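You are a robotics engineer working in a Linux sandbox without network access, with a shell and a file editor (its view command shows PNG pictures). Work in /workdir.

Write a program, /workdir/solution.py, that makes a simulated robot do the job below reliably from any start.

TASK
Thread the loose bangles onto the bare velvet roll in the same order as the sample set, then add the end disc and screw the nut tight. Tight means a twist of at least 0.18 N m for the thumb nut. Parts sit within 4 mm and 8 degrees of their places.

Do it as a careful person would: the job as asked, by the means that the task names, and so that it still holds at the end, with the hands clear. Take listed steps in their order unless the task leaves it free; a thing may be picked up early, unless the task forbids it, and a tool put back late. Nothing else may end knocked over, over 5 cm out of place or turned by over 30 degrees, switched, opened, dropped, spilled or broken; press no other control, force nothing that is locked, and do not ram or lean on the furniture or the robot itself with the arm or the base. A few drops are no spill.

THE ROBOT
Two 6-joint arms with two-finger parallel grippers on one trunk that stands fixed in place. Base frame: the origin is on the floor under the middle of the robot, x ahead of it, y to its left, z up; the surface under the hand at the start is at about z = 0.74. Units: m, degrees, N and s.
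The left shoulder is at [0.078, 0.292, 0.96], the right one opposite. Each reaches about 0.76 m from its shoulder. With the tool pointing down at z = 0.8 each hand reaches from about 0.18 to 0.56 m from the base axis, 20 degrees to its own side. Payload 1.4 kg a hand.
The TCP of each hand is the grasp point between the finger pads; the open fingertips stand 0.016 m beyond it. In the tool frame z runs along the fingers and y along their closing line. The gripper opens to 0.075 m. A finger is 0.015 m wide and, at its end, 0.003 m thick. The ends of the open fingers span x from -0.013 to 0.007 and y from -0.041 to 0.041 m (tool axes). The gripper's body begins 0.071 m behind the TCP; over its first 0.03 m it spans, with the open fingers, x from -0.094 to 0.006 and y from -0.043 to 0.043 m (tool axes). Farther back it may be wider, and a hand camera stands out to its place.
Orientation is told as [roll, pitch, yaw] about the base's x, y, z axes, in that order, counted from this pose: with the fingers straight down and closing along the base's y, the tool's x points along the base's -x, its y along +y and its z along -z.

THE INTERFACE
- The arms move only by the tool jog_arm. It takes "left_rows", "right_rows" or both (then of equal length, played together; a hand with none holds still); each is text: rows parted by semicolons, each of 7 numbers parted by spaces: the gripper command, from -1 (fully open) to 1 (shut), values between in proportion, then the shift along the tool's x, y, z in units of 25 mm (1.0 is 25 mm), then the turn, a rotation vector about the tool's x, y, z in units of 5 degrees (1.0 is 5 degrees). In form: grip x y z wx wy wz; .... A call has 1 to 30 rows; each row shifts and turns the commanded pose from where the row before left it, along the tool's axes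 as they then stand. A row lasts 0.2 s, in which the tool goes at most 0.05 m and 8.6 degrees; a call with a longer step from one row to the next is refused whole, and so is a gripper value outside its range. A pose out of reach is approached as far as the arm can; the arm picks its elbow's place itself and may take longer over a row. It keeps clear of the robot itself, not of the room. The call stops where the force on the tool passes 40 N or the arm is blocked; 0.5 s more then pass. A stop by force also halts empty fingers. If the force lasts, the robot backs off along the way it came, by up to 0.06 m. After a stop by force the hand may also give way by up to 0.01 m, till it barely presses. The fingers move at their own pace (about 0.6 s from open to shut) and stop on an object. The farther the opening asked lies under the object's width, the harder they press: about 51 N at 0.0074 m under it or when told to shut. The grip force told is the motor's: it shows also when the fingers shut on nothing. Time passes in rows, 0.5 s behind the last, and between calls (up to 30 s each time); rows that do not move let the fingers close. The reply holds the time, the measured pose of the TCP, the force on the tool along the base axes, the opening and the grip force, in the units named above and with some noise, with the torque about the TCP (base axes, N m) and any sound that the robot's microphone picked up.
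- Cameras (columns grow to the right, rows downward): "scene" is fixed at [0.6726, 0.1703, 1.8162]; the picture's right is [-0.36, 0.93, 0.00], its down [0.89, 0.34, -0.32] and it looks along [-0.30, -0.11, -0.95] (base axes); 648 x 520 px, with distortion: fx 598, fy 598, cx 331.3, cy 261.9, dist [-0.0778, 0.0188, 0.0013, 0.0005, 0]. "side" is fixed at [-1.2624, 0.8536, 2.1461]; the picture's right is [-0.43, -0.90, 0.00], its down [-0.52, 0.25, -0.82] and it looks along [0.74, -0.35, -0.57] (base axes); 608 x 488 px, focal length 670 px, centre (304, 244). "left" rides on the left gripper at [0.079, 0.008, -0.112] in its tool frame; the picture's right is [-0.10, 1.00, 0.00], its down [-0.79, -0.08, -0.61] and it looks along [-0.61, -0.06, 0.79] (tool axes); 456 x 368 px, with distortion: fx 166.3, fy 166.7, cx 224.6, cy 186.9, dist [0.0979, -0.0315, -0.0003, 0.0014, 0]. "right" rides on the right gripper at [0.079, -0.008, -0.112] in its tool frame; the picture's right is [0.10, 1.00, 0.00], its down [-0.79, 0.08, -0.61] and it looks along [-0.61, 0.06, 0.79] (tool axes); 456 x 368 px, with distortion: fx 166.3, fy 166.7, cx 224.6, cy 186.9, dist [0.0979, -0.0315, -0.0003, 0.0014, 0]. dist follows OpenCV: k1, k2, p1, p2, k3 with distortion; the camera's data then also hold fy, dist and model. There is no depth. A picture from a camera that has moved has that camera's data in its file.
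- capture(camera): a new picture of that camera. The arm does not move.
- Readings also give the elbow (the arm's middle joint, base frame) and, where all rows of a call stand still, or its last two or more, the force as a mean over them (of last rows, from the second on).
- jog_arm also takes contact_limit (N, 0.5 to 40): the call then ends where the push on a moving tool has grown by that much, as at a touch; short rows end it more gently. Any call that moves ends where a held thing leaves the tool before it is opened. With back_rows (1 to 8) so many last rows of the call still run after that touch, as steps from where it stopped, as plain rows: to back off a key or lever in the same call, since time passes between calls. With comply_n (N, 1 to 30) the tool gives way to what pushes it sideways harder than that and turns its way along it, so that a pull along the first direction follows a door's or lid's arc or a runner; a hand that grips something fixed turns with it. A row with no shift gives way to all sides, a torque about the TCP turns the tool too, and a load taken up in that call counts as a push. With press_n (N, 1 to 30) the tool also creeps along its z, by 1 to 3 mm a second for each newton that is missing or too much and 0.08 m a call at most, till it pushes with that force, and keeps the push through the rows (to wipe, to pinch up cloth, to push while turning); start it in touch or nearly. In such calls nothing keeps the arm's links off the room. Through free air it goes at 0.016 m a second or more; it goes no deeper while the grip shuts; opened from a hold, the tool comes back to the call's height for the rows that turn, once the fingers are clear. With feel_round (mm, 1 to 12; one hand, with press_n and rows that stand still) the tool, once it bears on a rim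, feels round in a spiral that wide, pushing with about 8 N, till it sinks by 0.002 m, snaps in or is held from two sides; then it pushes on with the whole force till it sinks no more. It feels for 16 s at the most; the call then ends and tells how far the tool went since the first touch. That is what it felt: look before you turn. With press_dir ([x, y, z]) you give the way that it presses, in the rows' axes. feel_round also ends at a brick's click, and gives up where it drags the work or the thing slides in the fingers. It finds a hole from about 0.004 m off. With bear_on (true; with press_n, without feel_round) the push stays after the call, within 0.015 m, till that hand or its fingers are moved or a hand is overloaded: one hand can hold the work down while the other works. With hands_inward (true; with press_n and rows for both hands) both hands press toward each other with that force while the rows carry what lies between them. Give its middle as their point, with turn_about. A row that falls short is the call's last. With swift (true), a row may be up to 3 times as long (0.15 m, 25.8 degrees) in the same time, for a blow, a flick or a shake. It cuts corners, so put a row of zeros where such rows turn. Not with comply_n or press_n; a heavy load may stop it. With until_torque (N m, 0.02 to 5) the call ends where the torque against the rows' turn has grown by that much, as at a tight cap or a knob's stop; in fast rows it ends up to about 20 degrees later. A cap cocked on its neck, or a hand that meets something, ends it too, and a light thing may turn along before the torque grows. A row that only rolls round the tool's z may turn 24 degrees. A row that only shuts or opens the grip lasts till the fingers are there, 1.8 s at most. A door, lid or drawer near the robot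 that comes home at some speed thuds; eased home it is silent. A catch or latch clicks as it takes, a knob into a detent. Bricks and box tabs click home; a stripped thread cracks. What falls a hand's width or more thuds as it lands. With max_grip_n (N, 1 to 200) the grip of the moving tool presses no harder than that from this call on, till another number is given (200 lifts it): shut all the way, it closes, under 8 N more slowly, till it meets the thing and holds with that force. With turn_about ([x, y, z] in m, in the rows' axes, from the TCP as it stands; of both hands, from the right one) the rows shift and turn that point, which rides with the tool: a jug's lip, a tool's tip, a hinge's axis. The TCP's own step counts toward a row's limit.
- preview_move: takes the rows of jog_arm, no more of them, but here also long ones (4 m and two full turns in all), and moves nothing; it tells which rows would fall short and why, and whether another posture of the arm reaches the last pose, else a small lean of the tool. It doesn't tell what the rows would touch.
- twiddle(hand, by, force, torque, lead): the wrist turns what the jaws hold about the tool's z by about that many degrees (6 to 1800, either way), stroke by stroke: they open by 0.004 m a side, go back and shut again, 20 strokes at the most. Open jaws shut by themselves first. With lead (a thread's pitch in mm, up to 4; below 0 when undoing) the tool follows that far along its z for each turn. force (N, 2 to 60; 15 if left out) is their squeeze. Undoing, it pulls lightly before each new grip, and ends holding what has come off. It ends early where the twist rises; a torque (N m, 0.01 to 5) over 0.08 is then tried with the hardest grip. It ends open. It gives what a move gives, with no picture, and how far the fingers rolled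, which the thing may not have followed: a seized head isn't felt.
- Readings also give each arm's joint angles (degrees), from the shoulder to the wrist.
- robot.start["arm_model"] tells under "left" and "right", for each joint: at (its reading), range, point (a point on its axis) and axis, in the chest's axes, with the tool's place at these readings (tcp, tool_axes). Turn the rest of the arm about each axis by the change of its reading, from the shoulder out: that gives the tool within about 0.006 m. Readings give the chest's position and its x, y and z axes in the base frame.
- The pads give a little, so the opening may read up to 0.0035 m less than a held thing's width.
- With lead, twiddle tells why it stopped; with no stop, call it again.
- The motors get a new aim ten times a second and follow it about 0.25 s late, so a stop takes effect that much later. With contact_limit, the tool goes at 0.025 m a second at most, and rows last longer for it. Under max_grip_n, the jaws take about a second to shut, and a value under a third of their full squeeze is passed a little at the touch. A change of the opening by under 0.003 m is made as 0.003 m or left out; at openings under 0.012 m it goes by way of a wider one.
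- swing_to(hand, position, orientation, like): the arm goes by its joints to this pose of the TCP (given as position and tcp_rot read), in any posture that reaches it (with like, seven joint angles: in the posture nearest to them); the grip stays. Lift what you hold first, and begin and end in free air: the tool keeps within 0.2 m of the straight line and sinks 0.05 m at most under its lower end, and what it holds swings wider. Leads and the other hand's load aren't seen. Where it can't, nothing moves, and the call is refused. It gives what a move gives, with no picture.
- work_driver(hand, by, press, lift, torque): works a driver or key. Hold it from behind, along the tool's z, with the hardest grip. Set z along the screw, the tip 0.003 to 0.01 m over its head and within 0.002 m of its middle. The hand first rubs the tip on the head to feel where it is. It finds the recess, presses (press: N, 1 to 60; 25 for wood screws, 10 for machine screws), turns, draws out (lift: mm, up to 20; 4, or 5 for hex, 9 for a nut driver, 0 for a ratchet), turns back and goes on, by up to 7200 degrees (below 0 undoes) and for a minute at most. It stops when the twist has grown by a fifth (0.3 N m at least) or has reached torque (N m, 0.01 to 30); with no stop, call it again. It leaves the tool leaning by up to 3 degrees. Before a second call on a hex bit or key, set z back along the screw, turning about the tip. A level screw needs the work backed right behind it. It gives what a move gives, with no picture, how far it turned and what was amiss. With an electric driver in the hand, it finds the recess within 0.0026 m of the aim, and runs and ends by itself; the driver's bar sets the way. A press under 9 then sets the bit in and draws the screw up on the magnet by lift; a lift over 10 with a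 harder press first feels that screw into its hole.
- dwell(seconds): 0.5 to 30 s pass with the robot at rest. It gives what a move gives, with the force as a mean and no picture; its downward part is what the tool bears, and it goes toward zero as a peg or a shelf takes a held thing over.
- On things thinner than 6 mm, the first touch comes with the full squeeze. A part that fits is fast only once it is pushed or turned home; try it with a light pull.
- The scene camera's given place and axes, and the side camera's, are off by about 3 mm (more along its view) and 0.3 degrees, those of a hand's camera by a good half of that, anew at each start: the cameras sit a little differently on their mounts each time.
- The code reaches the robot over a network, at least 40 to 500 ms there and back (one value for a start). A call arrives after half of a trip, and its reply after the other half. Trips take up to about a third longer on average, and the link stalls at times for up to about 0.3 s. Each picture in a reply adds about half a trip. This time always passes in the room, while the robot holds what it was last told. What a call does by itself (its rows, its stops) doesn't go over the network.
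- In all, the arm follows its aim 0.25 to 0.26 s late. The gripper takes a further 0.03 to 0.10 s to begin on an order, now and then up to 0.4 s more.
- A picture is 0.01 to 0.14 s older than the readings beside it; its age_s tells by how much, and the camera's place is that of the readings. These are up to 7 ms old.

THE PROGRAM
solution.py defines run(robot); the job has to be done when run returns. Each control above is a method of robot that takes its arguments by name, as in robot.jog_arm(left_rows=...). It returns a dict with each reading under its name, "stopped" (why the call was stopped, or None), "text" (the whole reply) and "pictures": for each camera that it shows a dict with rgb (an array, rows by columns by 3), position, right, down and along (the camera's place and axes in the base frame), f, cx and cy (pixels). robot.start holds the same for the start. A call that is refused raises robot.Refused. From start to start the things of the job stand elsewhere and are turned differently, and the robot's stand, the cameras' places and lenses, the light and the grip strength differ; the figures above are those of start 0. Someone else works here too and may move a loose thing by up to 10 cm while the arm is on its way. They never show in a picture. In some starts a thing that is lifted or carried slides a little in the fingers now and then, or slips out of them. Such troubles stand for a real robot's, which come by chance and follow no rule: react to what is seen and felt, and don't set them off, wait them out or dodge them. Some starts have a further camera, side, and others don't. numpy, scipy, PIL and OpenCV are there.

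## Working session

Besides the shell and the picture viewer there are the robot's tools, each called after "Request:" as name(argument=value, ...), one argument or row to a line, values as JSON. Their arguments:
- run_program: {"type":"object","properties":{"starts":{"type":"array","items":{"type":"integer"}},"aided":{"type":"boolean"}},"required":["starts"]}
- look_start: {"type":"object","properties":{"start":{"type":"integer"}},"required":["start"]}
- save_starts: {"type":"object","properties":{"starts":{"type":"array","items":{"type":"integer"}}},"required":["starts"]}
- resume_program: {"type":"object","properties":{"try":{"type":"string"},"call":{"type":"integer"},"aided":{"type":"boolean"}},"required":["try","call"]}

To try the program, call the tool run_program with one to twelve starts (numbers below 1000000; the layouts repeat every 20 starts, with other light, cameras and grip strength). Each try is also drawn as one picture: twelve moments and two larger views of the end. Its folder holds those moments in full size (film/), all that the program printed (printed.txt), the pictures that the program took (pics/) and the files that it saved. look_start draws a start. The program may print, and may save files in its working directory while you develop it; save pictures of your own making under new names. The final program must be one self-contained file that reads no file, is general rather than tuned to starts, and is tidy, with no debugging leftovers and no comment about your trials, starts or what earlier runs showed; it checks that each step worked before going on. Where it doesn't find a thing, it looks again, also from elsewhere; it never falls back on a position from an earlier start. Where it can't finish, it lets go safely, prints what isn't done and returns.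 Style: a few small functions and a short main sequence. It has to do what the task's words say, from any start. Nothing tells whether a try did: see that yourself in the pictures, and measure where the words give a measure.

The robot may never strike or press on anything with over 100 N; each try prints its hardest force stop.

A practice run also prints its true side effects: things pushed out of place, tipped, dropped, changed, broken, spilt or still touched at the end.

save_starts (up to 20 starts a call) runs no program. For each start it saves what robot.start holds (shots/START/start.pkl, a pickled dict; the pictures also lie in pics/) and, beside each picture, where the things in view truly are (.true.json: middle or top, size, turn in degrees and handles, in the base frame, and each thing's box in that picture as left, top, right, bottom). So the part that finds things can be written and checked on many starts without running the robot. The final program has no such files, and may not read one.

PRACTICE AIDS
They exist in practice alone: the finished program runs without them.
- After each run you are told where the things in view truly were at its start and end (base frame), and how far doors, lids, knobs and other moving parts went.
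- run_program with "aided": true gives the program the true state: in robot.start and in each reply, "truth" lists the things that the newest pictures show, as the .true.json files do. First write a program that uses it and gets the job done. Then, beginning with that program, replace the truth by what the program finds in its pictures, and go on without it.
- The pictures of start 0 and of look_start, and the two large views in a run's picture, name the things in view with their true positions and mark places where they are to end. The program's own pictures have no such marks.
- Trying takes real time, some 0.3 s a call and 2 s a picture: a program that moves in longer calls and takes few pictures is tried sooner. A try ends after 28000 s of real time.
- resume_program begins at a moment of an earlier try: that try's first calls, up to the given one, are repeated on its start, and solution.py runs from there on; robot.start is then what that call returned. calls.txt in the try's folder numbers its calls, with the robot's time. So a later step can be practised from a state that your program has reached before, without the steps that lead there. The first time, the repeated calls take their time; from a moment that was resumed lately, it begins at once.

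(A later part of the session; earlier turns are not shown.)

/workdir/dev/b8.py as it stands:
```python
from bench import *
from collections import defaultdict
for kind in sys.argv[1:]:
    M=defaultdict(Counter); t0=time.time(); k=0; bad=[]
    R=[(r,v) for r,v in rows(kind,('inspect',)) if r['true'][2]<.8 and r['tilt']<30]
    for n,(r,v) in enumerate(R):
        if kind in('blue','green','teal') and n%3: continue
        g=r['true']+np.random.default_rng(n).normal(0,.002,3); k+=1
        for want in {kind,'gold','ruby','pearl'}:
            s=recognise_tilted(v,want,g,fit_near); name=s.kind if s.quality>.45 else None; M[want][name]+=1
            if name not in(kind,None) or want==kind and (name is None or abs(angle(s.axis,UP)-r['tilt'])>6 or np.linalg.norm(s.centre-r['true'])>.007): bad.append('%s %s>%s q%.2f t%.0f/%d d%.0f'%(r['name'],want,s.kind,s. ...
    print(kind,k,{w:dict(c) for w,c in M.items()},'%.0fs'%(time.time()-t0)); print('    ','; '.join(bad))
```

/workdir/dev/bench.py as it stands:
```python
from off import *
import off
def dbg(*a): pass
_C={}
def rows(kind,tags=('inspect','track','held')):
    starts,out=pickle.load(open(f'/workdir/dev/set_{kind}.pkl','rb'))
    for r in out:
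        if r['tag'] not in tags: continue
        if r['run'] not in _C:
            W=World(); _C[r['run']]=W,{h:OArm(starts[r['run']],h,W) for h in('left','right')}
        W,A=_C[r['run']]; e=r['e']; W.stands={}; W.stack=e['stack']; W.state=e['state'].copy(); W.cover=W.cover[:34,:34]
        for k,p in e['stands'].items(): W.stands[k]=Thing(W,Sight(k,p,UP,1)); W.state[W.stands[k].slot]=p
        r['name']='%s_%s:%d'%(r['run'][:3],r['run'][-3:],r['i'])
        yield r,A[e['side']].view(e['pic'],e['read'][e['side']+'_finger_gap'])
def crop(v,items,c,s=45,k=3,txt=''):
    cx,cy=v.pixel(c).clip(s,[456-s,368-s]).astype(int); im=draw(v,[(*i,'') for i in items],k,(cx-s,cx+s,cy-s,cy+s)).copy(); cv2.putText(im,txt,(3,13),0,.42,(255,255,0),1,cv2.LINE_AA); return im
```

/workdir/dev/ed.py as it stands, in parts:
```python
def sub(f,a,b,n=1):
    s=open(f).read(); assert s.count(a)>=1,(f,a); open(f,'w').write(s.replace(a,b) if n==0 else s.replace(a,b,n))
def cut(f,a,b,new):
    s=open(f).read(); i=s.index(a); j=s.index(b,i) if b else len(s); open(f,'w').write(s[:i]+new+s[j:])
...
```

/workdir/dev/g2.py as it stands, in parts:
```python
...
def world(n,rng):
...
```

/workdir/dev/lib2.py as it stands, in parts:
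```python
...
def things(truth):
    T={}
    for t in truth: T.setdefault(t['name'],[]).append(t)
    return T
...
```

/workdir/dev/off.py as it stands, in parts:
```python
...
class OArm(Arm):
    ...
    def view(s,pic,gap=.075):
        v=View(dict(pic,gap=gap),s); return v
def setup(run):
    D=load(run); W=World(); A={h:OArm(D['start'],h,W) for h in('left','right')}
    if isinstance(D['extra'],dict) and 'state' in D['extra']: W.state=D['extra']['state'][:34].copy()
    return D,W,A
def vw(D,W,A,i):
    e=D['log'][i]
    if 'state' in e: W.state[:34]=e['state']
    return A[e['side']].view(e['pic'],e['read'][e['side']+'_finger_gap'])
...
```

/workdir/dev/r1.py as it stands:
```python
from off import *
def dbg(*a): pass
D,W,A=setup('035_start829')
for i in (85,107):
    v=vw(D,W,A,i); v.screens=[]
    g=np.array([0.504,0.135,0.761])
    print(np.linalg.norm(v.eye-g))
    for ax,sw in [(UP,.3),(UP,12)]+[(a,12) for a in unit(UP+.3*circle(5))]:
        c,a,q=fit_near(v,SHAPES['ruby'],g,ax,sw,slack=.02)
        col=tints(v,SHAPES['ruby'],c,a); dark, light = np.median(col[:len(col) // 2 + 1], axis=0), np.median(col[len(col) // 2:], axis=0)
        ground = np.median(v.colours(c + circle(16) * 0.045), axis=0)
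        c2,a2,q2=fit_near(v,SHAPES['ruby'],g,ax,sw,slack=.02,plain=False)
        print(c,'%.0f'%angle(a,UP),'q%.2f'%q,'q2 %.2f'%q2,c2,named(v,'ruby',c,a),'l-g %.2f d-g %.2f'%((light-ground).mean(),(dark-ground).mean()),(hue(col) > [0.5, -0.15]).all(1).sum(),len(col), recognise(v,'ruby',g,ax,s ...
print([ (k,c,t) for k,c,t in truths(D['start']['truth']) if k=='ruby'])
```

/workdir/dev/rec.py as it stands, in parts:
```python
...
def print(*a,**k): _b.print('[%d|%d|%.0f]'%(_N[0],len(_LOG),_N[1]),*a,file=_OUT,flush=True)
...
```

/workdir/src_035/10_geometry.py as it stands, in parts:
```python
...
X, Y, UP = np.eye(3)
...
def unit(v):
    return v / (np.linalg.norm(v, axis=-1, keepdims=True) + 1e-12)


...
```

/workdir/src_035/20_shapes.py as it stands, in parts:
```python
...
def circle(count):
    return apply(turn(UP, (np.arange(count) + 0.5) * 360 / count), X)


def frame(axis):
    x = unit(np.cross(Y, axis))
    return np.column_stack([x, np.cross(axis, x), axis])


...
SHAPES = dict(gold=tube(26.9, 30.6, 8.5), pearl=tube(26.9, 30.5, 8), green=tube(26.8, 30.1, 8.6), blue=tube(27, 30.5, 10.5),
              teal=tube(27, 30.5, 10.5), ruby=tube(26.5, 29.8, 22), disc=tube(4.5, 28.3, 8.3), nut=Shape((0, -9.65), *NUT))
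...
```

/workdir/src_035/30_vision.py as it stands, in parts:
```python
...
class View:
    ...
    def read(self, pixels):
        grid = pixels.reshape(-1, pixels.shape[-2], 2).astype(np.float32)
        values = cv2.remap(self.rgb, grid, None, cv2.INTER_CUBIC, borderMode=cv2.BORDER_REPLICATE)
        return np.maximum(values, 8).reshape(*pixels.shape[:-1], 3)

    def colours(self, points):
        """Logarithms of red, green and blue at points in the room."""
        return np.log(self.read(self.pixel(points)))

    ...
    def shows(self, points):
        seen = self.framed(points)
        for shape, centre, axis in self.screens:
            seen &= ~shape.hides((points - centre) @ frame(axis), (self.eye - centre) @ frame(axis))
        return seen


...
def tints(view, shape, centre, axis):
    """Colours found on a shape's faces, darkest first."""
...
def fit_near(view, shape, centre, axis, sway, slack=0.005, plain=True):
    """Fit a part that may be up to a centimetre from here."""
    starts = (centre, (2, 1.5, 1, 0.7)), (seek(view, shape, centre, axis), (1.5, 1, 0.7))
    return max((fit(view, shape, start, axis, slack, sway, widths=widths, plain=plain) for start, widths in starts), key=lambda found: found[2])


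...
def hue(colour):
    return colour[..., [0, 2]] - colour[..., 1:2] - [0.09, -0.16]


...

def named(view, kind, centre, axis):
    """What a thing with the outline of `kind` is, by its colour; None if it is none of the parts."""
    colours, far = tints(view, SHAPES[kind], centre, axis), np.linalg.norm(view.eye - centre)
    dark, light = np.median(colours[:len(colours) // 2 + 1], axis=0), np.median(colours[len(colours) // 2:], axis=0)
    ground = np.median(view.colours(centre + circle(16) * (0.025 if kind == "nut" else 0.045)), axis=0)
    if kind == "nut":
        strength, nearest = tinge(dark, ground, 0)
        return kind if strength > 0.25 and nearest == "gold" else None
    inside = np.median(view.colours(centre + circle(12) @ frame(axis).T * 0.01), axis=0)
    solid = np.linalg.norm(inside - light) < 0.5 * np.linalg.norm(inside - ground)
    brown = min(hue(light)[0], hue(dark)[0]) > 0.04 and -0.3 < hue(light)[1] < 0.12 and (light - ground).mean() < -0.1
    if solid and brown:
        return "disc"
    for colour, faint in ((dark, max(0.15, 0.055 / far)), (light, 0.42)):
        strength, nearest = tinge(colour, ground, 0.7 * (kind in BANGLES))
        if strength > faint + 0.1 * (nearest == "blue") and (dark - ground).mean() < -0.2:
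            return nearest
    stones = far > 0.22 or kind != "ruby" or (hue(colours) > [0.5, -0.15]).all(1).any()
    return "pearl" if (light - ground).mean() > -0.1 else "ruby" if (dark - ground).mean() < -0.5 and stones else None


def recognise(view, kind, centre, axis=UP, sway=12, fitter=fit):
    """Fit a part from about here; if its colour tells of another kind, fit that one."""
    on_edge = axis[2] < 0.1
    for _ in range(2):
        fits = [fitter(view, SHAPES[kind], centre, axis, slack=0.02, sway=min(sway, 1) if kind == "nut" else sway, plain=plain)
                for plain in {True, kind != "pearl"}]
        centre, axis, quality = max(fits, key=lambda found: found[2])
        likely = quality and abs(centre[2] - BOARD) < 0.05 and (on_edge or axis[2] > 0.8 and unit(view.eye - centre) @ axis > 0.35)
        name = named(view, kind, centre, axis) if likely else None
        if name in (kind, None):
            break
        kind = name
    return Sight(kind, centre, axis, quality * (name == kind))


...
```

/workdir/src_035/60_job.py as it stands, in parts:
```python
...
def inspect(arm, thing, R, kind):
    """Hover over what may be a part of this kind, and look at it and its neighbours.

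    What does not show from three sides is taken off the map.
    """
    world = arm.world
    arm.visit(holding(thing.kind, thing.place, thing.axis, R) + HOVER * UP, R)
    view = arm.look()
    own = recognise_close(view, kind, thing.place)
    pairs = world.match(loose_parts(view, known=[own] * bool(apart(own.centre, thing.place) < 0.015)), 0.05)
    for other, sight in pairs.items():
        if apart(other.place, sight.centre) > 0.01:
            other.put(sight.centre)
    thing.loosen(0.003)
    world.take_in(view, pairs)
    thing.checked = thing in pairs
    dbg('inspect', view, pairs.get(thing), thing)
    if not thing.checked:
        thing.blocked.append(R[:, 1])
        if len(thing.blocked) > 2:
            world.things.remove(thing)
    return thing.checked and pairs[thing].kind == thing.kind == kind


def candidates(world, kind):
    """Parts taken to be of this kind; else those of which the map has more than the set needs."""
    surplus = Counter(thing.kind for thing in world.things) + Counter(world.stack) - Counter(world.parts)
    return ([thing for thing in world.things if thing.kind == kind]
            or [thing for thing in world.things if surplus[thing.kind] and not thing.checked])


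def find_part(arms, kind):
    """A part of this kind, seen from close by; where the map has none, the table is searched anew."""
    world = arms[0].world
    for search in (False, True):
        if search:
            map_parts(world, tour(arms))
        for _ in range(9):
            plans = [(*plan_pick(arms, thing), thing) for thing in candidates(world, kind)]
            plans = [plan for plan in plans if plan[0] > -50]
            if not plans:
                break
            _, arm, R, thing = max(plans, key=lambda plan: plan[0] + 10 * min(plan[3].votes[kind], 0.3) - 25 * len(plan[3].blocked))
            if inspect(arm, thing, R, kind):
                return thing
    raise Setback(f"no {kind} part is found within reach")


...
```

```bash
cd /workdir && cat > dev/r2.py <<'EOF'
from bench import *
def stones(v,c,a):
    pts=c+(circle(90)[:,None]*0.031+np.arange(-.016,.0081,.002)[:,None]*UP)@frame(a).T
    pts=pts.reshape(-1,3); way=(pts-c); ok=v.shows(pts)&((way-np.outer(way@a,a))@unit(v.eye-c)>0)
    h=hue(v.colours(pts[ok])) if ok.any() else np.zeros((1,2))
    return [((h[:,0]>t)&(h[:,1]>-0.2)).mean() for t in (.5,.7,.9)]
def stat(v,kind,g):
    c,a,q=max((fit_near(v,SHAPES[kind],g,UP,12,slack=.02,plain=p) for p in (True,False)),key=lambda f:f[2])
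    col=tints(v,SHAPES[kind],c,a); dark, light = np.median(col[:len(col) // 2 + 1], axis=0), np.median(col[len(col) // 2:], axis=0)
    ground = np.median(v.colours(c + circle(16) * 0.045), axis=0)
    return [q,(light-ground).mean(),(dark-ground).mean(),light.mean(),ground.mean(),*stones(v,c,a)]
for kind in sys.argv[1:]:
    R=[(r,v) for r,v in rows(kind,('inspect',)) if r['true'][2]<.8 and r['tilt']<30]
    for shape in('ruby','pearl'):
        S=np.array([stat(v,shape,r['true']) for r,v in R])
        print(kind,'as',shape,len(S),' q l-g d-g light ground s5 s7 s9'); print(np.percentile(S,[0,5,25,50,75,95,100],axis=0).round(2))
D,W,A=setup('035_start829')
for i in (85,107):
    v=vw(D,W,A,i); v.screens=[]
    for shape in('ruby','pearl'): print(shape,np.round(stat(v,shape,np.array([0.504,0.135,0.761])),2))
EOF
python3 dev/r2.py ruby pearl gold
```

```text
ruby as ruby 24  q l-g d-g light ground s5 s7 s9
[[ 0.44 -0.8  -1.18  3.54  4.29  0.04  0.    0.  ]
 [ 0.47 -0.64 -1.09  3.74  4.35  0.04  0.02  0.01]
 [ 0.49 -0.45 -0.94  4.11  4.55  0.05  0.03  0.01]
 [ 0.65 -0.41 -0.82  4.28  4.62  0.06  0.04  0.02]
 [ 0.69 -0.34 -0.72  4.35  4.75  0.08  0.04  0.02]
 [ 0.74 -0.28 -0.65  4.42  4.84  0.1   0.05  0.03]
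 [ 0.74 -0.2  -0.59  4.52  4.85  0.1   0.06  0.04]]
ruby as pearl 24  q l-g d-g light ground s5 s7 s9
[[ 0.42 -1.12 -1.36  3.74  4.44  0.    0.    0.  ]
 [ 0.42 -0.94 -1.19  3.81  4.49  0.02  0.01  0.  ]
 [ 0.47 -0.47 -0.91  4.14  4.62  0.05  0.03  0.01]
 [ 0.51 -0.41 -0.78  4.28  4.71  0.06  0.04  0.02]
 [ 0.56 -0.36 -0.64  4.37  4.8   0.07  0.04  0.03]
 [ 0.61 -0.29 -0.55  4.51  4.89  0.07  0.05  0.03]
 [ 0.61 -0.26 -0.51  4.55  4.95  0.09  0.06  0.04]]
pearl as ruby 51  q l-g d-g light ground s5 s7 s9
[[ 0.34 -0.01 -0.58  4.27  4.06  0.    0.    0.  ]
 [ 0.35  0.08 -0.52  4.66  4.39  0.    0.    0.  ]
 [ 0.43  0.18 -0.41  4.82  4.6   0.    0.    0.  ]
 [ 0.46  0.24 -0.32  4.96  4.69  0.    0.    0.  ]
 [ 0.5   0.32 -0.25  5.02  4.81  0.    0.    0.  ]
 [ 0.54  0.37 -0.11  5.23  4.98  0.    0.    0.  ]
 [ 0.57  0.43  0.01  5.37  5.06  0.    0.    0.  ]]
pearl as pearl 51  q l-g d-g light ground s5 s7 s9
[[ 0.49 -0.06 -0.48  4.38  4.17  0.    0.    0.  ]
 [ 0.55  0.09 -0.4   4.69  4.43  0.    0.    0.  ]
 [ 0.61  0.21 -0.16  4.89  4.6   0.    0.    0.  ]
 [ 0.66  0.29 -0.05  5.    4.72  0.    0.    0.  ]
 [ 0.71  0.35  0.01  5.08  4.83  0.    0.    0.  ]
 [ 0.73  0.41  0.07  5.28  5.01  0.    0.    0.  ]
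 [ 0.75  0.44  0.14  5.39  5.09  0.    0.    0.  ]]
gold as ruby 81  q l-g d-g light ground s5 s7 s9
[[ 0.33 -0.94 -1.38  3.4   3.81  0.    0.    0.  ]
 [ 0.45 -0.61 -1.2   3.53  3.99  0.    0.    0.  ]
 [ 0.51 -0.51 -1.06  3.71  4.16  0.    0.    0.  ]
 [ 0.54 -0.43 -0.92  4.08  4.49  0.    0.    0.  ]
 [ 0.59 -0.36 -0.79  4.38  4.74  0.    0.    0.  ]
 [ 0.64 -0.17 -0.69  4.57  4.96  0.    0.    0.  ]
 [ 0.66  0.2  -0.55  4.98  5.17  0.01  0.    0.  ]]
gold as pearl 81  q l-g d-g light ground s5 s7 s9
[[ 0.37 -0.85 -1.63  3.46  3.87  0.    0.    0.  ]
 [ 0.47 -0.75 -1.41  3.51  4.04  0.    0.    0.  ]
 [ 0.67 -0.63 -1.24  3.66  4.23  0.    0.    0.  ]
 [ 0.7  -0.58 -1.13  3.96  4.51  0.    0.    0.  ]
 [ 0.73 -0.52 -0.98  4.21  4.77  0.    0.    0.  ]
 [ 0.75 -0.1  -0.84  4.37  4.96  0.    0.    0.  ]
 [ 0.76  0.19 -0.73  4.62  5.2   0.01  0.    0.  ]]
ruby [ 0.66  0.13 -0.54  4.77  4.64  0.11  0.06  0.03]
pearl [ 0.58  0.2  -0.32  4.85  4.65  0.1   0.06  0.04]
ruby [ 0.63  0.05 -0.62  4.65  4.61  0.11  0.08  0.04]
pearl [ 0.57  0.17 -0.38  4.76  4.59  0.12  0.07  0.04]
```

```bash
cd /workdir && cat src/50_arm.py && sed -n '/^def held_part/,/^def centre_over/p' src/60_job.py
```

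```text
# ---------------------------------------------------------------- arms

OPEN = 0.075
TRAVEL = 1.0  # height at which the hands pass over everything
LAG = np.array([0.001, -0.0015, -0.006])  # the aim's usual lead over a settled hand: outward, sideways and up
RUN_UP = np.array([1.5, -2.5, -2.5, 3.0, 0, 0]) * np.array([1, 1, 0.6, 0.3, 0.1, 0, 0])[:, None] ** [1.5, 1, 1, 1, 1, 1]  # degrees, by rows


Held = namedtuple("Held", "kind centre lean")  # a part's middle in the tool's frame, and the lean at which it is level


class Setback(Exception):
    """A step did not work, and may be tried again."""


class Arm:
    """One arm. Joint angles are as the motors read them; places and axes are true ones."""

    def __init__(self, robot, side, world):
        self.robot, self.side, self.world = robot, side, world
        self.out = 1 if side == "left" else -1
        self.slot = np.arange(len(DOUBT)) + len(DOUBT) * (side == "right")
        self.chain = Chain(robot.start["arm_model"][side], np.array(robot.start["chest position"]))
        self.read(robot.start)
        (p, R), (eye, axes) = self.chain.pose(self.q), camera_pose(robot.start["pictures"][side])
        self.mount = R.T @ (eye - p), R.T @ axes
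        self.aim, self.gap = self.q, OPEN
        self.lag, self.settled = LAG, 0
        self.held, self.aside = None, 0.0  # `aside`: where along the closing line the camera sees the middle of the grip
        self.other, self.parked = None, False

    def read(self, reply):
        self.reply = {key[len(self.side) + 1:]: value for key, value in reply.items() if key.startswith(self.side)}
        roll, pitch, yaw = self.reply["tcp_rot"]
        self.q = self.chain.angles(np.array(self.reply["position"]), tool_axes(yaw, -pitch, roll))

    def offsets(self, q, errors):
        reach = (apart(self.chain.pose(q)[0], self.chain.shoulder) - 0.35) / 0.15
        return errors[..., :6] + errors[..., 6:8] @ np.eye(6)[1:3] * reach[..., None]

    def true(self, q, errors=None):
        errors = self.world.state[self.slot] if errors is None else errors
        p, R = self.chain.pose(q + self.offsets(q, errors))
        return p + errors[..., 8:11], R

    def camera(self, q, errors=None):
        errors = self.world.state[self.slot] if errors is None else errors
        p, R = self.true(q, errors)
        return p + apply(R, self.mount[0] + errors[..., 11:14]), R @ self.mount[1] @ turn(errors[..., 14:17])

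    def angles(self, p, R):
        errors = self.world.state[self.slot]
        q = self.chain.angles(p - errors[8:11], R)
        return q - self.offsets(np.nan_to_num(q) - errors[:6], errors)

    def picture(self):
        return dict(self.robot.capture(camera=self.side)["pictures"][self.side], gap=self.reply["finger_gap"])

    def look(self):
        return View(self.picture(), self)

    def send(self, aims, **options):
        """Run through joint aims, in rows short enough for jog_arm; returns why it stopped, if it did."""
        aims = np.vstack([self.aim, np.clip(aims, self.chain.low + 0.2, self.chain.high - 0.2)])
        if np.isnan(aims).any():
            raise Setback("a pose is out of reach")
        counts = (abs(np.diff(aims, axis=0)) @ [1.5, 1.3, 1.2, 1, 1, 1] / 8.2).astype(int) + 1
        aims = np.vstack([self.aim] + [np.linspace(a, b, n + 1)[1:] for a, b, n in zip(aims, aims[1:], counts)])
        p, R = self.chain.pose(aims[:31])
        back = R[:-1].transpose(0, 2, 1)
        rows = np.column_stack([np.full(len(back), 1 - 2 * self.gap / OPEN), apply(back, np.diff(p, axis=0)) / 0.025,
                                Rotation.from_matrix(back @ R[1:]).as_rotvec(degrees=True) / 5])
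        text = ";".join(" ".join(f"{value:.5f}" for value in row) for row in rows)
        reply = self.robot.jog_arm(**{self.side + "_rows": text}, **options)
        self.read(reply)
        stopped, done = reply["stopped"], len(rows)
        if not stopped and "out of reach" in reply["text"]:  # the robot has cut its aim short
            stopped = "it would meet the robot or leave its reach"
            self.renew(self.q)
        self.aim = self.q if stopped else aims[done]
        if stopped and "left the tool" in stopped:  # a light grip is also told as lost; the next picture settles it
            stopped, done = None, np.linalg.norm(aims[:done] - self.q, axis=1).argmin()
        return stopped or (self.send(aims[done + 1:], **options) if done + 1 < len(aims) else None)

    def renew(self, aim):
        """Tell the robot the aim outright, in free air; rows are only steps, and a stop may have shifted them."""
        p, R = self.chain.pose(aim)
        angles = Rotation.from_matrix(R @ tool_axes(0, 0)).as_euler("xyz", degrees=True)
        with contextlib.suppress(self.robot.Refused):
            self.read(self.robot.swing_to(hand=self.side, position=p.tolist(), orientation=angles.tolist(), like=self.reply["joint angles"]))

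    def follow(self, aims):
        stopped = self.send(aims)
        if stopped:
            raise Setback(f"the {self.side} arm stopped: {stopped}")

    def settle(self, p, R, within=1.0, level=0.15):
        """Come down onto a pose with a run-up in each joint, so that friction leaves about the same lag as last time.

        It is done again till the hand is `within` so far of it; a miss in height counts by the share `level`.
        """
        facing = turn(UP, heading(p - self.chain.shoulder))
        for _ in range(6):
            self.follow(self.angles(p + facing @ self.lag, R) + RUN_UP)
            here, axes = self.true(self.q)
            miss = p + R @ GRIP - here - axes @ GRIP
            self.settled += 1
            self.lag = (self.lag + miss @ facing * max(0.3, 0.8 / self.settled ** 0.5)).clip(LAG - 0.009, LAG + 0.009)
            dbg('settle', self, miss)
            if np.linalg.norm(miss * [1, 1, level]) < within:
                break

    def sink(self, depth):
        """Go on straight down from a settled pose; returns how far the hand went."""
        p, R = self.true(self.q)
        self.follow(self.aim - self.angles(p, R) + self.angles(p - np.linspace(0, depth, 7)[1:, None] * UP, R))
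        return p[2] - self.true(self.q)[0][2]

    def slide(self, by):
        """Shift the hand along a straight line."""
        p, R = self.true(self.q)
        self.follow(self.angles(p + np.linspace(0, 1, 5)[1:, None] * by, R))

    def grip(self, *gaps):
        """The fingers overshoot a long step, so a gentle grip is made in several."""
        for self.gap in gaps:
            self.send([self.aim] * 2)

    def column(self, p, R):
        """Joint angles from a pose straight up to the height of travel, leaning outward as far as the reach needs."""
        rise = np.maximum(TRAVEL - p[..., 2], 0)[..., None, None] * np.linspace(0, 1, 7)[:, None]
        tips = turn(np.cross(unit((p - self.chain.shoulder) * [1, 1, 0]), UP)[..., None, :], np.arange(0, 60, 2.5))
        q = self.angles(p[..., None, None, :] + rise[..., None] * UP, (tips @ R[..., None, :, :])[..., None, :, :, :])
        least = np.minimum(self.chain.margin(q), 2.5).argmax(-1)
        return np.take_along_axis(q, least[..., None, None], axis=-2)[..., 0, :]

    def visit(self, p, R, alone=True):
        """Up, across and down to a pose; as a rule once the other arm is out of the way."""
        if alone and not self.other.parked:
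            self.other.park()
        self.parked, self.settled, self.lag = False, 0, self.lag.clip(LAG - 0.004, LAG + 0.004)
        here, axes = self.true(self.q)
        if np.linalg.norm(p - here) < 0.02 and Rotation.from_matrix(axes.T @ R).magnitude() < 0.3:
            return self.follow([self.angles(p, R)])
        down = self.column(p, R)[::-1]
        self.follow(np.vstack([self.column(here, axes)[6 * (here[2] > TRAVEL - 0.015):], down[0]]))
        self.renew(self.aim)
        if p[2] < TRAVEL:
            self.follow(down[1:])

    def park(self):
        rest = self.angles(np.array([0.23, 0.45 * self.out, 1.14]), tool_axes(30 * self.out, 45))
        self.follow(np.vstack([self.column(*self.true(self.q)), rest]))
        self.parked = True


# ---------------------------------------------------------------- planning

GRIP = np.array([0.001, 0, 0.012])  # the point of the tool that goes onto a part's axis
TIPS = np.array([[0.007, 0, 0.016], [-0.009, 0, 0.016]])  # the corners of the fingers' ends
FINGER = [(-0.009, 0.0395, 0.012, 0.004), (0.003, 0.0395, 0.012, 0.004), (-0.02, 0.044, -0.01, 0.009), (0, 0.044, -0.01, 0.008),
          (-0.04, 0.046, -0.03, 0.01), (-0.005, 0.046, -0.035, 0.012), (-0.075, 0.05, -0.06, 0.016),
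          (-0.04, 0.05, -0.06, 0.016), (-0.005, 0.05, -0.06, 0.016), (-0.07, 0.02, -0.098, 0.028), (-0.02, 0.02, -0.098, 0.028)]
HAND = np.array([(x, side * y, z, r) for x, y, z, r in FINGER for side in (1, -1)]
                + [(0.04, 0, -0.12, 0.025), (0.085, 0, -0.12, 0.022), (-0.044, 0, -0.166, 0.045)])  # balls that fill the hand
HOVER = 0.04
STEP = 12  # degrees of the nut's turn between two readings of the twist
YAWS, LEANS = np.arange(-100.0, 101, 10), np.r_[-50:-20:6, -20:36:4, 36:80:6]


def hand_balls(arm, q, errors=None):
    """Centres and radii of balls that fill the hand, the wrist and the forearm at joint angles `q`."""
    q = np.nan_to_num(q)
    p, R = arm.true(q, errors)
    wrist = p + apply(R, arm.chain.wrist)
    elbow, end, read = arm.chain.joints(q)
    links = [wrist + apply(R @ turn(UP, -q[..., 5]), -0.055 * X)] + [wrist - read + end + (elbow - end) * t for t in (0, 0.25, 0.5)]
    centres = [p[..., None, :] + HAND[:, :3] @ np.swapaxes(R, -1, -2), np.stack(links, -2)]
    return np.concatenate(centres, axis=-2), np.append(HAND[:, 3], [0.04, 0.036, 0.032, 0.032])


def beside(points, place, radius, top):
    """Distance from an upright cylinder."""
    return np.maximum(apart(points, place) - radius, points[..., 2] - top)


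def from_robot(arm, points):
    """Distance from the robot's platform and from the arm's own base."""
    return np.minimum(np.linalg.norm((abs(points) - PLATFORM).clip(0), axis=-1), beside(points, arm.chain.shoulder, 0.06, 1.02))


def from_stands(world, points, skip):
    """Distance from the roll, the sample set and its card."""
    gaps = [beside(points, thing.place, 0.056, BOARD + BASE_TOP) + 0.008 for thing in world.stands.values()]
    gaps += [beside(points, thing.place, 0.031, BOARD + 0.193) for thing in world.stands.values() if thing is not skip]
    gaps += [beside(points, world.stands["sample"].place + [-0.062, y, 0], 0.012, BOARD + 0.045) + 0.008 for y in (-0.025, 0, 0.025)]
    return np.min(gaps, axis=0)


def clearance(arm, q, skip=None):
    """Room round the hand at joint angles `q`: to what is fixed or tall, and to the loose parts.

    The robot keeps clear of itself by its readings, so the hand needs room where it is read to be, too.
    The room to both sides of the work is not known, and the arm stays out of it.
    """
    (balls, radii), read = hand_balls(arm, q), hand_balls(arm, q, 0 * DOUBT)[0]
    fixed = [from_robot(arm, balls), from_robot(arm, read) - 0.007, from_stands(arm.world, balls, skip),
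             balls[..., 2] - BOARD - 0.002 + (radii < 0.011), np.maximum(0.55, abs(balls[..., :1, 1] + balls[..., 1:2, 1]) / 2 + 0.14) - abs(balls[..., 1])]
    loose = [beside(balls, thing.place, SHAPES[thing.kind].corner[:, 0].max(), thing.place[2] + 0.015)
             for thing in arm.world.things if thing is not skip]
    return [(np.min(gaps + [balls[..., 0] * 0 + 1], axis=0) - radii).min(-1) for gaps in (fixed, loose)]


def merit(arm, p, R, skip=None, rise=HOVER):
    """How good these poses are, to be reached from straight above; far below zero where they will not do."""
    q = np.concatenate([arm.angles(p, R)[..., None, :], arm.column(p + rise * UP, R)], axis=-2)
    margin = np.minimum(arm.chain.margin(q[..., 0, :]), arm.chain.margin(arm.angles(p + rise * UP, R)))
    fixed, loose = (gaps.min(-1) for gaps in clearance(arm, q, skip))
    value = np.minimum(margin, 12) / 12 + np.minimum(fixed, 0.025) * 100 + np.minimum(loose, 0.008) * 200 - abs(q[..., 0, 5]) / 150
    return value - 100 * ((margin < 2.5) | (arm.chain.margin(q).min(-1) < 1) | (fixed < 0.002))


def hidden(arm, p, R, centre, skip):
    """How much it counts against these poses that the platform or a stand hides a part from the hand's camera."""
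    eye, rim = (p + apply(R, arm.mount[0]))[..., None, None, :], centre + 0.028 * circle(6)[:, None]
    rays = rim + (eye - rim) * np.linspace(0.15, 0.95, 20)[:, None]
    share = (np.minimum(from_robot(arm, rays) - 0.01, from_stands(arm.world, rays, skip)) < 0.001).any(-1).mean(-1)
    return np.interp(share, [0, 0.2, 0.7], [0, 1.5, 30])


def holding(kind, centre, axis, R):
    """Where the tool stands when it holds a part, with the fingertips just off the ground."""
    slope = abs(R[..., 2, 1]) * 0.01
    up = dict(ruby=0.004, nut=0.002).get(kind, -0.0005) + slope - HEIGHT[kind] / 2 - (axis @ R @ (TIPS - GRIP).T).min(-1)
    return centre - apply(R, GRIP) + up[..., None] * axis


def standing(point, R):
    """Where the tool stands when its fingertips are just down to a point's height, on both sides of it."""
    return point - apply(R, [0.003, 0, 0.016]) * [1, 1, 0] - (R[..., 2, :] @ TIPS.T).min(-1)[..., None] * UP


def grasps(arm, kind, centre, axis=UP, skip=None, rise=HOVER, blocked=()):
    """For each lean, the best orientation in which to hold a part at this place, and its merit.

    The fingers close level; above all on a bangle that hangs on the roll, which would else be pressed against it.
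    """
    R = frame(axis) @ tool_axes(heading(centre - arm.chain.shoulder) + YAWS, LEANS[:, None])
    p = holding(kind, centre, axis, R)
    value = merit(arm, p, R, skip, rise) - hidden(arm, p, R, centre, skip) - (20 if centre[2] > BOARD + 0.1 else 2) * abs(R[..., 2, 1])
    value -= sum(25 * (R[..., 1] @ line) ** 8 for line in blocked)
    return R[np.arange(len(R)), value.argmax(1)], value.max(1)


def plan_pick(arms, thing):
    """Merit, arm and orientation for taking a part; if at all possible such that this hand can put it on the roll."""
    kind, roll, options = thing.kind, thing.world.stands["roll"], []
    for arm in arms:
        R, here = grasps(arm, kind, thing.place, thing.axis, roll if thing.place[2] > BOARD + 0.1 else thing, blocked=thing.blocked)
        there = grasps(arm, kind, roll.place + poised(kind) * UP, UP, roll, HOVER + 0.015)[1]
        value = here + np.where((there > -50) & (abs(LEANS - 12) <= 20), there, -20) - abs(LEANS - 16) / 20 - (abs(LEANS - 6) - 26).clip(0) / 4
        options.append((value.max(), arm, R[value.argmax()]))
    return max(options, key=lambda option: option[0])


def plan_carry(arm, centre, lean, skip=None):
    """Merit and yaw for holding the part in the hand at this place."""
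    yaws = heading(centre - arm.chain.shoulder) + YAWS
    R = tool_axes(yaws, lean)
    p = centre - apply(R, arm.held.centre)
    value = merit(arm, p, R, skip) - hidden(arm, p, R, centre, skip)
    return value.max(), yaws[value.argmax()]


def plan_watch(arm, p, R):
    """Merit and pose for the other hand, to see the top of the roll across this hand's line of sight.

    Its wide-angle camera sees finest what is near and well to the side of the picture.
    """
    other, roll = arm.other, arm.world.stands["roll"]
    top, swerves = roll.place + ROLL_TOP * UP, np.arange(-36, 37, 12)
    swerve, aside, far, lean = (grid.ravel() for grid in np.meshgrid(
        np.append(swerves, swerves + 180), [-50, -38, 0, 38, 50], np.arange(0.17, 0.34, 0.02), [12, 28]))
    ray, axes = apply(turn(UP, heading(R[:, 1]) + swerve), X), tool_axes(heading(R[:, 1]) + swerve + aside, lean)
    eye = apply(axes, other.mount[0])
    places = top + 0.06 * UP - far[:, None] * ray - eye * [1, 1, 0]
    keep = other.chain.margin(other.angles(places, axes)) > 2.5
    if not keep.any():
        return -100, p, R
    places, axes, ray, sight = places[keep], axes[keep], ray[keep], (top - places - eye)[keep]
    q = other.angles(places, axes)
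    mine, radii = hand_balls(arm, arm.angles(p + np.array([0, 0.025, 0.05])[:, None] * UP, R))
    theirs = hand_balls(other, q + (other.q - q) * np.array([0, 0.2, 0.45])[:, None, None])[0][..., None, None, :]
    gap = (np.linalg.norm(theirs - mine, axis=-1) - radii - radii[:, None, None]).min((0, -1, -2, -3))
    local = apply(np.swapaxes(axes @ other.mount[1], 1, 2), np.array([sight + way * 0.03 * R[:, 0] * [1, 1, 0] for way in (1, -1)]))
    ends = local[..., :2] / local[..., 2:]
    behind = top + sight[:, None] * np.linspace(0.2, 1.5, 10)[:, None]
    value = merit(other, places, axes, rise=0) + 4 * np.log2(np.linalg.norm(ends[0] - ends[1], axis=1) / np.linalg.norm(R[:2, 0]) / 0.2)
    value += 8 * abs(ray @ R[:, 1]) + 60 * np.minimum(gap, 0.05) - 100 * ((gap < 0.03) | (abs(ends[..., 0]).max(0) > 1.17))
    value -= 2 * (from_stands(arm.world, behind, roll) < 0.02).any(1) + hidden(other, places, axes, top - 0.1 * UP, roll) / 4
    return value.max(), places[value.argmax()], axes[value.argmax()]


def plan_nudge(arms, top, way):
    """Merit, arm and orientation for lowering the fingertips beside the roll's top, with the closing line about this way."""
    options = []
    for arm in arms:
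        R = tool_axes(heading(top - arm.chain.shoulder) + YAWS, LEANS[abs(LEANS - 20) <= 12][:, None]).reshape(-1, 3, 3)
        value = merit(arm, standing(top - 0.012 * UP, R), R, arm.world.stands["roll"]) + 10 * abs(R[..., 1] @ way) - 3 * R[:, 2, 2]
        options.append((value.max(), arm, R[value.argmax()]))
    return max(options, key=lambda option: option[0])


def plan_strokes(arms, nut):
    """Arm and orientations, in clockwise steps, of a wide stroke round the nut."""
    options = []
    for arm in arms:
        for lean in LEANS[abs(LEANS - 16) <= 16]:
            R = tool_axes(heading(nut - arm.chain.shoulder) + np.arange(96, -97, -STEP), lean)
            value = merit(arm, holding("nut", nut, UP, R), R, arm.world.stands["roll"], 0.01)
            options += [(count + value[first:first + count].min() - lean / 8, arm, R[first:first + count])
                        for count in range(4, 11) for first in range(len(R) - count + 1)]
    return max(options, key=lambda option: option[0])
def held_part(arm, shift=0.0, tip=0.0):
    """Shape, middle and axis of the part in the hand; a bangle gives in the grip."""
    (p, R), (kind, centre, lean) = arm.true(arm.q), arm.held
    shape = SHAPES[kind].squeezed(R[:, 1], min(1, arm.reply["finger_gap"] / 0.062) if kind in BANGLES else 1)
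    return shape, p + R @ (centre + shift), R @ tool_axes(0, lean + tip)[2]


def see_held(arm, view):
    """Measure how the part sits in the fingers, and return its middle; the nut is too small to show its tilt."""
    (p, R), kind = arm.true(arm.q), arm.held.kind
    sway, tips = (0.5, [0]) if kind == "nut" else (3, [0, -15, 15])
    fits = [fit(view, *held_part(arm), slack=0.003, sway=sway)]
    if fits[0][2] < (0.5 if kind in BANGLES else 0.65):
        fits += [fit_near(view, *held_part(arm, rise * UP, tip), 2 * sway) for rise in (0, 0.004) for tip in tips]
    middle, axis, quality = max(fits, key=lambda found: found[2])
    dbg('held', view, Sight(kind, middle, axis, quality), arm)
    loose = arm.reply["finger_force"] < 0.25 and (quality < 0.55 or (middle - p) @ R[:, 2] > 0.02)
    empty = view.gap < arm.gap + 0.0017 if kind in SQUEEZE else loose
    if empty:
        arm.held = None
    if empty or quality < 0.35:
        raise Setback(f"the {kind} part is not in the fingers")
    arm.held = Held(kind, R.T @ (middle - p), arm.held.lean if kind == "nut" else np.degrees(np.arcsin(-R[:, 0] @ axis)))
    arm.aside += 0.3 * (arm.held.centre[1] - arm.aside)
    return middle


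def let_go(arm):
    arm.grip(OPEN)
    arm.held = None
    arm.follow(arm.column(*arm.true(arm.q)))


def free_spots(world):
    """Clear places on the board, between the roll and the parts that lie on it; nearest to the robot's middle first."""
    roll = world.stands["roll"].place
    ends = [thing.place for thing in world.things + [world.stands["sample"]]] + world.vacated
    spots = np.array([roll + (end - roll) * share for end in ends for share in np.linspace(0.3, 1, 8)])
    room = np.min([apart(spots, thing.place) - (0.08 if thing.kind in HEIGHT else 0.12)
                   for thing in world.things + list(world.stands.values())], axis=0)
    spots = spots[room > 0] * [1, 1, 0] + BOARD * UP
    return spots[np.argsort(apart(spots, np.array([0.33, 0, 0])))]


def set_down(arm):
    """Lay the part in the hand on a clear place from which it can go onto the roll, or else where it came from."""
    world, kind = arm.world, arm.held.kind
    thing = Thing(world, Sight(kind, world.vacated[-1], UP, 0))
    for spot, lean in itertools.product([*free_spots(world), world.vacated[-1]], np.unique(np.clip(arm.held.lean, [-38, -20, -4], 36))):
        thing.put(spot)
        centre = thing.place + (0.002 + 0.03 * np.sin(np.radians(abs(arm.held.lean - lean)))) * UP
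        value, yaw = plan_carry(arm, centre, lean)
        if value > -50 and (spot is world.vacated[-1] or plan_pick([arm, arm.other], thing)[0] > -5):
            R = tool_axes(yaw, lean)
            p = centre - R @ arm.held.centre
            dbg('set down', kind, arm.side, centre, lean)
            arm.visit(p + HOVER * UP, R)
            for rise in (0.015, 0.004, 0):
                arm.settle(p + rise * UP, R)
            thing.votes[kind] = 1
            world.things.append(thing)
            return let_go(arm)
    raise Setback(f"there is no clear place for the {kind} part")


# ---------------------------------------------------------------- putting parts on the roll

def roll_top(view, last):
    """The roll itself, without the loosely seated bangles; where its top is hidden, it keeps the lean it was `last` seen with."""
    world = view.arm.world
    last, sway = (last, 0.2) if last else (find_stand(view, "roll"), 1)
    view.screens = [screen for screen in view.screens if (screen[1] != world.stands["roll"].place).any()]
    if world.stack:
        high = (0.166 if "disc" in world.stack else stack_top(world.stack)) - BASE_TOP
        view.screens.append((tube(8, 33, high * 1000), last.centre + (BASE_TOP + high / 2) * last.axis, last.axis))
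    shape = stand(*{"disc"} & set(world.stack))
    return Sight("roll", *fit(view, shape, last.centre, last.axis, slack=0.003, sway=sway, plain=False))


def see_across(arm, top, last):
    """The roll, and the part in this hand with its quality, as the other hand sees them; this hand sees the roll's `top` there."""
    view, (p, R) = arm.other.look(), arm.true(arm.q)
    screens, (shape, middle, axis) = view.screens, held_part(arm)
    tips = [p + R @ [-0.003, side * (arm.reply["finger_gap"] / 2 + 0.003), 0.016] for side in (1, -1)]
    view.screens = screens + [(shape, middle, axis)] + [(FINGER_SHAPE, tip, -R[:, 2]) for tip in tips]
    roll = roll_top(view, last)
    shift = roll.centre + ROLL_TOP * roll.axis - top
    view.screens = screens + [(FINGER_SHAPE, tip + shift, -R[:, 2]) for tip in tips]
    found = fit(view, shape, middle + shift, axis, slack=0.004, sway=2)
    return view, roll, Sight(arm.held.kind, *(found if found[2] > 0.35 else fit_near(view, shape, middle + shift, axis, 2)))


def sureness(view, point):
    """A camera is sure of a point only across its line of sight."""
    ray = unit(point - view.eye)
    level = unit(np.cross(ray, UP))
    return np.outer(level, level) + 0.03 * (np.eye(3) - 0.9 * np.outer(ray, ray))


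def offsets(arm, watched):
    """Again and again: where the part in the hand is from the top of the roll, and whether all cameras agree on it.

    The first looks, from higher up, show the roll best, and all later fits start from them.
    """
    first, first_across, bias = None, None, np.zeros(3)  # `bias`: what the other hand's view last added to this hand's
    while True:
        view = arm.look()
        middle = see_held(arm, view)
        view.screens.append(held_part(arm))
        own = roll_top(view, first)
        first, top = first or own, own.centre + ROLL_TOP * own.axis
        sure = not watched
        across = part = other = None
        if watched:
            across, other, part = see_across(arm, top - bias, first_across)
            first_across, sure = first_across or other, min(own.quality, other.quality, part.quality) > 0.3
            if sure:
                mine, theirs = sureness(view, top), sureness(across, top)
                bias = np.linalg.solve(mine + theirs, theirs @ (part.centre - other.centre - ROLL_TOP * other.axis - middle + top))
        miss = middle - top + bias
        dbg('lower', view, own, miss, middle - top, across, other, part, arm)
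        if own.quality < 0.3 or np.hypot(*miss[:2]) > 0.03:
            raise Setback(f"the roll is not under the {arm.held.kind} part")
        yield miss, sure


def centre_over(arm, yaw):
```

```bash
cd /workdir && cat src/10_geometry.py dev/ed.py dev/build.sh; grep -n "checked" src/*.py dev/dbg.py dev/rec.py dev/modes.py | cut -c1-150
```

```text
import contextlib
import copy
import functools
import itertools
from collections import Counter, namedtuple

import cv2
import numpy as np
from scipy import ndimage
from scipy.spatial.transform import Rotation

X, Y, UP = np.eye(3)


# ---------------------------------------------------------------- geometry

def unit(v):
    return v / (np.linalg.norm(v, axis=-1, keepdims=True) + 1e-12)


def turn(axis, degrees=1.0):
    """Rotation matrices about an axis; any number of angles or axes at once."""
    vector = np.asarray(axis) * np.radians(degrees)[..., None]
    return Rotation.from_rotvec(vector.reshape(-1, 3)).as_matrix().reshape(*vector.shape, 3)


def apply(R, v):
    return (R @ np.asarray(v)[..., None])[..., 0]


def tool_axes(yaw, lean, roll=0.0):
    """Tool orientation: fingers down, leaning forward by `lean`, facing `yaw`."""
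    return turn(UP, yaw) @ turn(-Y, lean) @ turn(X, roll) @ np.diag([-1.0, 1.0, -1.0])


def heading(v):
    return np.degrees(np.arctan2(v[..., 1], v[..., 0]))


def apart(a, b):
    """Level distance between places."""
    return np.linalg.norm((a - b)[..., :2], axis=-1)


def angle(a, b):
    return np.degrees(np.arccos(np.clip(a @ b, -1, 1)))


class Chain:
    """Closed-form kinematics of one arm, with its lengths and limits taken from the arm model."""

    def __init__(self, model, chest):
        real = np.any(model["axis"], axis=1)
        point, axis = np.array(model["point"])[real] + chest, unit(np.array(model["axis"])[real])
        tcp, R = np.array(model["tcp"]) + chest, Rotation.from_matrix(np.transpose(model["tool_axes"])).as_matrix()
        wrist = point[5] + axis[5] * ((point[4] - point[5]) @ axis[5])
        self.wrist = R.T @ (wrist - tcp)
        self.shoulder = np.array([*point[0, :2], point[1, 2]])
        self.out, self.upper, self.fore, self.neck = np.linalg.norm(
            [point[1] - self.shoulder, point[2] - point[1], point[3] - point[2], wrist - point[3]], axis=1)
        sense = np.sign([axis[0, 2], 1, 1, 1, axis[4] @ np.cross(axis[1], UP), axis[5] @ R[:, 2]])
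        room = (np.array(model["range"])[real].T - np.array(model["at"])[real]) * sense
        self.low, self.high = np.sort(room, axis=0) + self.angles(tcp, R)
        self.low[2] = max(self.low[2], 15.0)  # keep the elbow from stretching fully

    def joints(self, q):
        """Where the elbow, the forearm's end and the wrist are."""
        swing, lift, bend, nod = np.moveaxis(q[..., :4], -1, 0)
        elbow = self.out * X + self.upper * apply(turn(Y, lift), X)
        end = elbow + self.fore * apply(turn(Y, lift + bend), X)
        wrist = end - self.neck * apply(turn(Y, lift + bend + nod), UP)
        return self.shoulder + apply(turn(UP, swing), np.array([elbow, end, wrist]))

    def pose(self, q):
        R = tool_axes(q[..., 0], -q[..., 1:4].sum(-1), q[..., 4]) @ turn(UP, q[..., 5])
        return self.joints(q)[2] - apply(R, self.wrist), R

    def angles(self, p, R):
        """Joint angles for a pose of the tool; NaN where it is out of reach."""
        wrist = p + apply(R, self.wrist) - self.shoulder
        swing = heading(wrist)
        R = turn(UP, -swing) @ R
        side, lean = np.arcsin(R[..., 1, 2]), np.arctan2(R[..., 0, 2], -R[..., 2, 2])
        across = np.cos(lean)[..., None] * R[..., 0, :] + np.sin(lean)[..., None] * R[..., 2, :]
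        r = np.hypot(wrist[..., 0], wrist[..., 1]) - self.out - self.neck * np.sin(lean)
        z = wrist[..., 2] + self.neck * np.cos(lean)
        with np.errstate(invalid="ignore"):
            bend = np.arccos((r * r + z * z - self.upper ** 2 - self.fore ** 2) / (2 * self.upper * self.fore))
        lift = -np.arctan2(z, r) - np.arctan2(self.fore * np.sin(bend), self.upper + self.fore * np.cos(bend))
        roll = np.arctan2(across[..., 1], -across[..., 0])
        return np.degrees(np.stack([np.radians(swing), lift, bend, -lift - bend - lean, side, roll], -1))

    def margin(self, q):
        """Degrees left to the nearest joint limit."""
        return np.nan_to_num(np.minimum(q - self.low, self.high - q).min(-1), nan=-99.0)
def sub(f,a,b,n=1):
    s=open(f).read(); assert s.count(a)>=1,(f,a); open(f,'w').write(s.replace(a,b) if n==0 else s.replace(a,b,n))
def cut(f,a,b,new):
    s=open(f).read(); i=s.index(a); j=s.index(b,i) if b else len(s); open(f,'w').write(s[:i]+new+s[j:])
G,S,V,W,A,J=['/workdir/src/'+n+'.py' for n in('10_geometry','20_shapes','30_vision','40_world','50_arm','60_job')]
#!/bin/bash
# usage: build.sh file...   (dev build with recorder)
cd /workdir; cat "$@" dev/rec.py > solution.py; python3 -m py_compile solution.py
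src/40_world.py:15:        self.votes, self.checked = Counter({sight.kind: 0}), False
src/60_job.py:138:    thing.checked = thing in pairs
src/60_job.py:140:    if not thing.checked:
src/60_job.py:144:    return thing.checked and pairs[thing].kind == thing.kind == kind
src/60_job.py:151:            or [thing for thing in world.things if surplus[thing.kind] and not thing.checked])
```

```bash
cd /workdir && cat > /tmp/e1.py <<'EOF'
exec(open('dev/ed.py').read())
sub(V,'''def named(view, kind, centre, axis):''','''def has_stones(view, centre, axis):
    """Do red stones show on the near wall of a bangle that lies about here?"""
    ways = circle(90) @ frame(axis).T
    points = centre + 0.031 * ways[ways @ (view.eye - centre) > 0] + np.arange(-0.016, 0.009, 0.002)[:, None, None] * axis
    red = (hue(view.colours(points)) > [0.5, -0.2]).all(-1).ravel() & view.shows(points.reshape(-1, 3))
    return 0.015 < red.mean() < 0.25


def named(view, kind, centre, axis):''')
cut(V,'''    stones = far > 0.22''','''

def recognise(''','''    if far < 0.25 and has_stones(view, centre, axis):
        return "ruby"
    if (light - ground).mean() > -0.1:
        return "pearl"
    return "ruby" if (dark - ground).mean() < -0.5 and (far > 0.22 or kind != "ruby") else None
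''')
sub(W,'''        self.votes, self.checked = Counter({sight.kind: 0}), False
''','''        self.votes = Counter({sight.kind: 0})
''')
cut(J,'''    thing.checked = thing in pairs''','''

def candidates''','''    dbg('inspect', view, pairs.get(thing), thing)
    if thing in pairs and pairs[thing].kind == thing.kind == kind:
        return True
    thing.blocked.append(R[:, 1])
    if thing not in pairs and len(thing.blocked) > 2:
        world.things.remove(thing)
    return False
''')
sub(J,"if surplus[thing.kind] and not thing.checked])","if surplus[thing.kind] and len(thing.blocked) < 2])")
sub(J,"plan[0] + 10 * min(plan[3].votes[kind], 0.3) - 25 * len(plan[3].blocked)","plan[0] + 100 * min(plan[3].votes[kind], 0.3) - 25 * len(plan[3].blocked)")
EOF
python3 /tmp/e1.py && python3 dev/r1.py | head -8 && (python3 dev/b8.py ruby pearl disc > /tmp/b8a.txt & python3 dev/b8.py gold teal > /tmp/b8b.txt; wait; cat /tmp/b8a.txt /tmp/b8b.txt)
```

```text
0.1759564041382727
[0.5042 0.1345 0.7603] 0 q0.54 q2 0.66 [0.5054 0.1344 0.7588] ruby l-g 0.15 d-g -0.57 3 61 ('ruby', np.float64(0.5355778247007125))
[0.5059 0.1335 0.7591] 3 q0.51 q2 0.66 [0.5051 0.1345 0.759 ] ruby l-g 0.09 d-g -0.44 3 61 ('ruby', np.float64(0.5075318084784544))
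[0.506  0.1357 0.7592] 7 q0.49 q2 0.63 [0.5063 0.1345 0.7577] ruby l-g -0.11 d-g -0.80 3 61 ('ruby', np.float64(0.491064482437491))
[0.5061 0.1323 0.7621] 11 q0.48 q2 0.50 [0.5083 0.1339 0.755 ] ruby l-g 0.10 d-g -0.28 1 60 ('ruby', np.float64(0.479994488770323))
[0.5093 0.1321 0.7536] 13 q0.45 q2 0.54 [0.508  0.1335 0.7547] ruby l-g 0.06 d-g -0.53 3 59 ('ruby', np.float64(0.45228005917096087))
[0.5059 0.1339 0.7587] 2 q0.55 q2 0.66 [0.5053 0.1345 0.7588] ruby l-g 0.11 d-g -0.52 3 60 ('ruby', np.float64(0.5452245588465372))
[0.5054 0.1344 0.7595] 1 q0.52 q2 0.65 [0.5054 0.1345 0.7587] ruby l-g 0.09 d-g -0.53 3 61 ('ruby', np.float64(0.5233386912393098))
ruby 24 {'pearl': {'ruby': 23, None: 1}, 'gold': {None: 2, 'ruby': 22}, 'ruby': {None: 3, 'ruby': 21}} 43s
     030_601:237 ruby>ruby q0.37 t0/20 d3; 032_800:83 ruby>ruby q0.43 t0/20 d5; 032_801:89 ruby>ruby q0.43 t0/21 d4; 032_806:107 ruby>ruby q0.48 t0/16 d8; 032_810:83 ruby>ruby q0.70 t1/0 d10; 032_810:100 ruby>ruby q0.63 t0/0 d10
pearl 51 {'pearl': {'pearl': 51}, 'gold': {'pearl': 51}, 'ruby': {'pearl': 50, 'ruby': 1}} 113s
     030_616:234 pearl>pearl q0.59 t4/13 d3; 031_709:16 ruby>ruby q0.62 t7/0 d32
disc 14 {'pearl': {'disc': 14}, 'disc': {'disc': 14}, 'gold': {'disc': 14}, 'ruby': {'disc': 14}} 29s
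     
gold 81 {'ruby': {None: 4, 'gold': 73, 'ruby': 3, 'disc': 1}, 'gold': {None: 4, 'gold': 76, 'disc': 1}, 'pearl': {None: 5, 'gold': 76}} 137s
     030_601:18 gold>gold q0.35 t0/0 d3; 030_601:21 gold>pearl q0.39 t0/0 d3; 030_601:28 gold>disc q0.49 t15/0 d10; 030_601:29 gold>gold q0.50 t0/0 d9; 030_601:53 gold>gold q0.38 t0/0 d1; 032_803:18 ruby>ruby q0.60 t0/0 d12; 032_804:198 ruby>ruby q0.54 t6/0 d8; 032_805:203 gold>ruby q0.38 t0/0 d10; 032_811:18 ruby>ruby q0.57 t0/0 d13; 032_811:195 ruby>disc q0.51 t4/0 d11
teal 20 {'ruby': {'teal': 20}, 'gold': {'teal': 20}, 'pearl': {'teal': 20}, 'teal': {'teal': 20}} 44s
     
```

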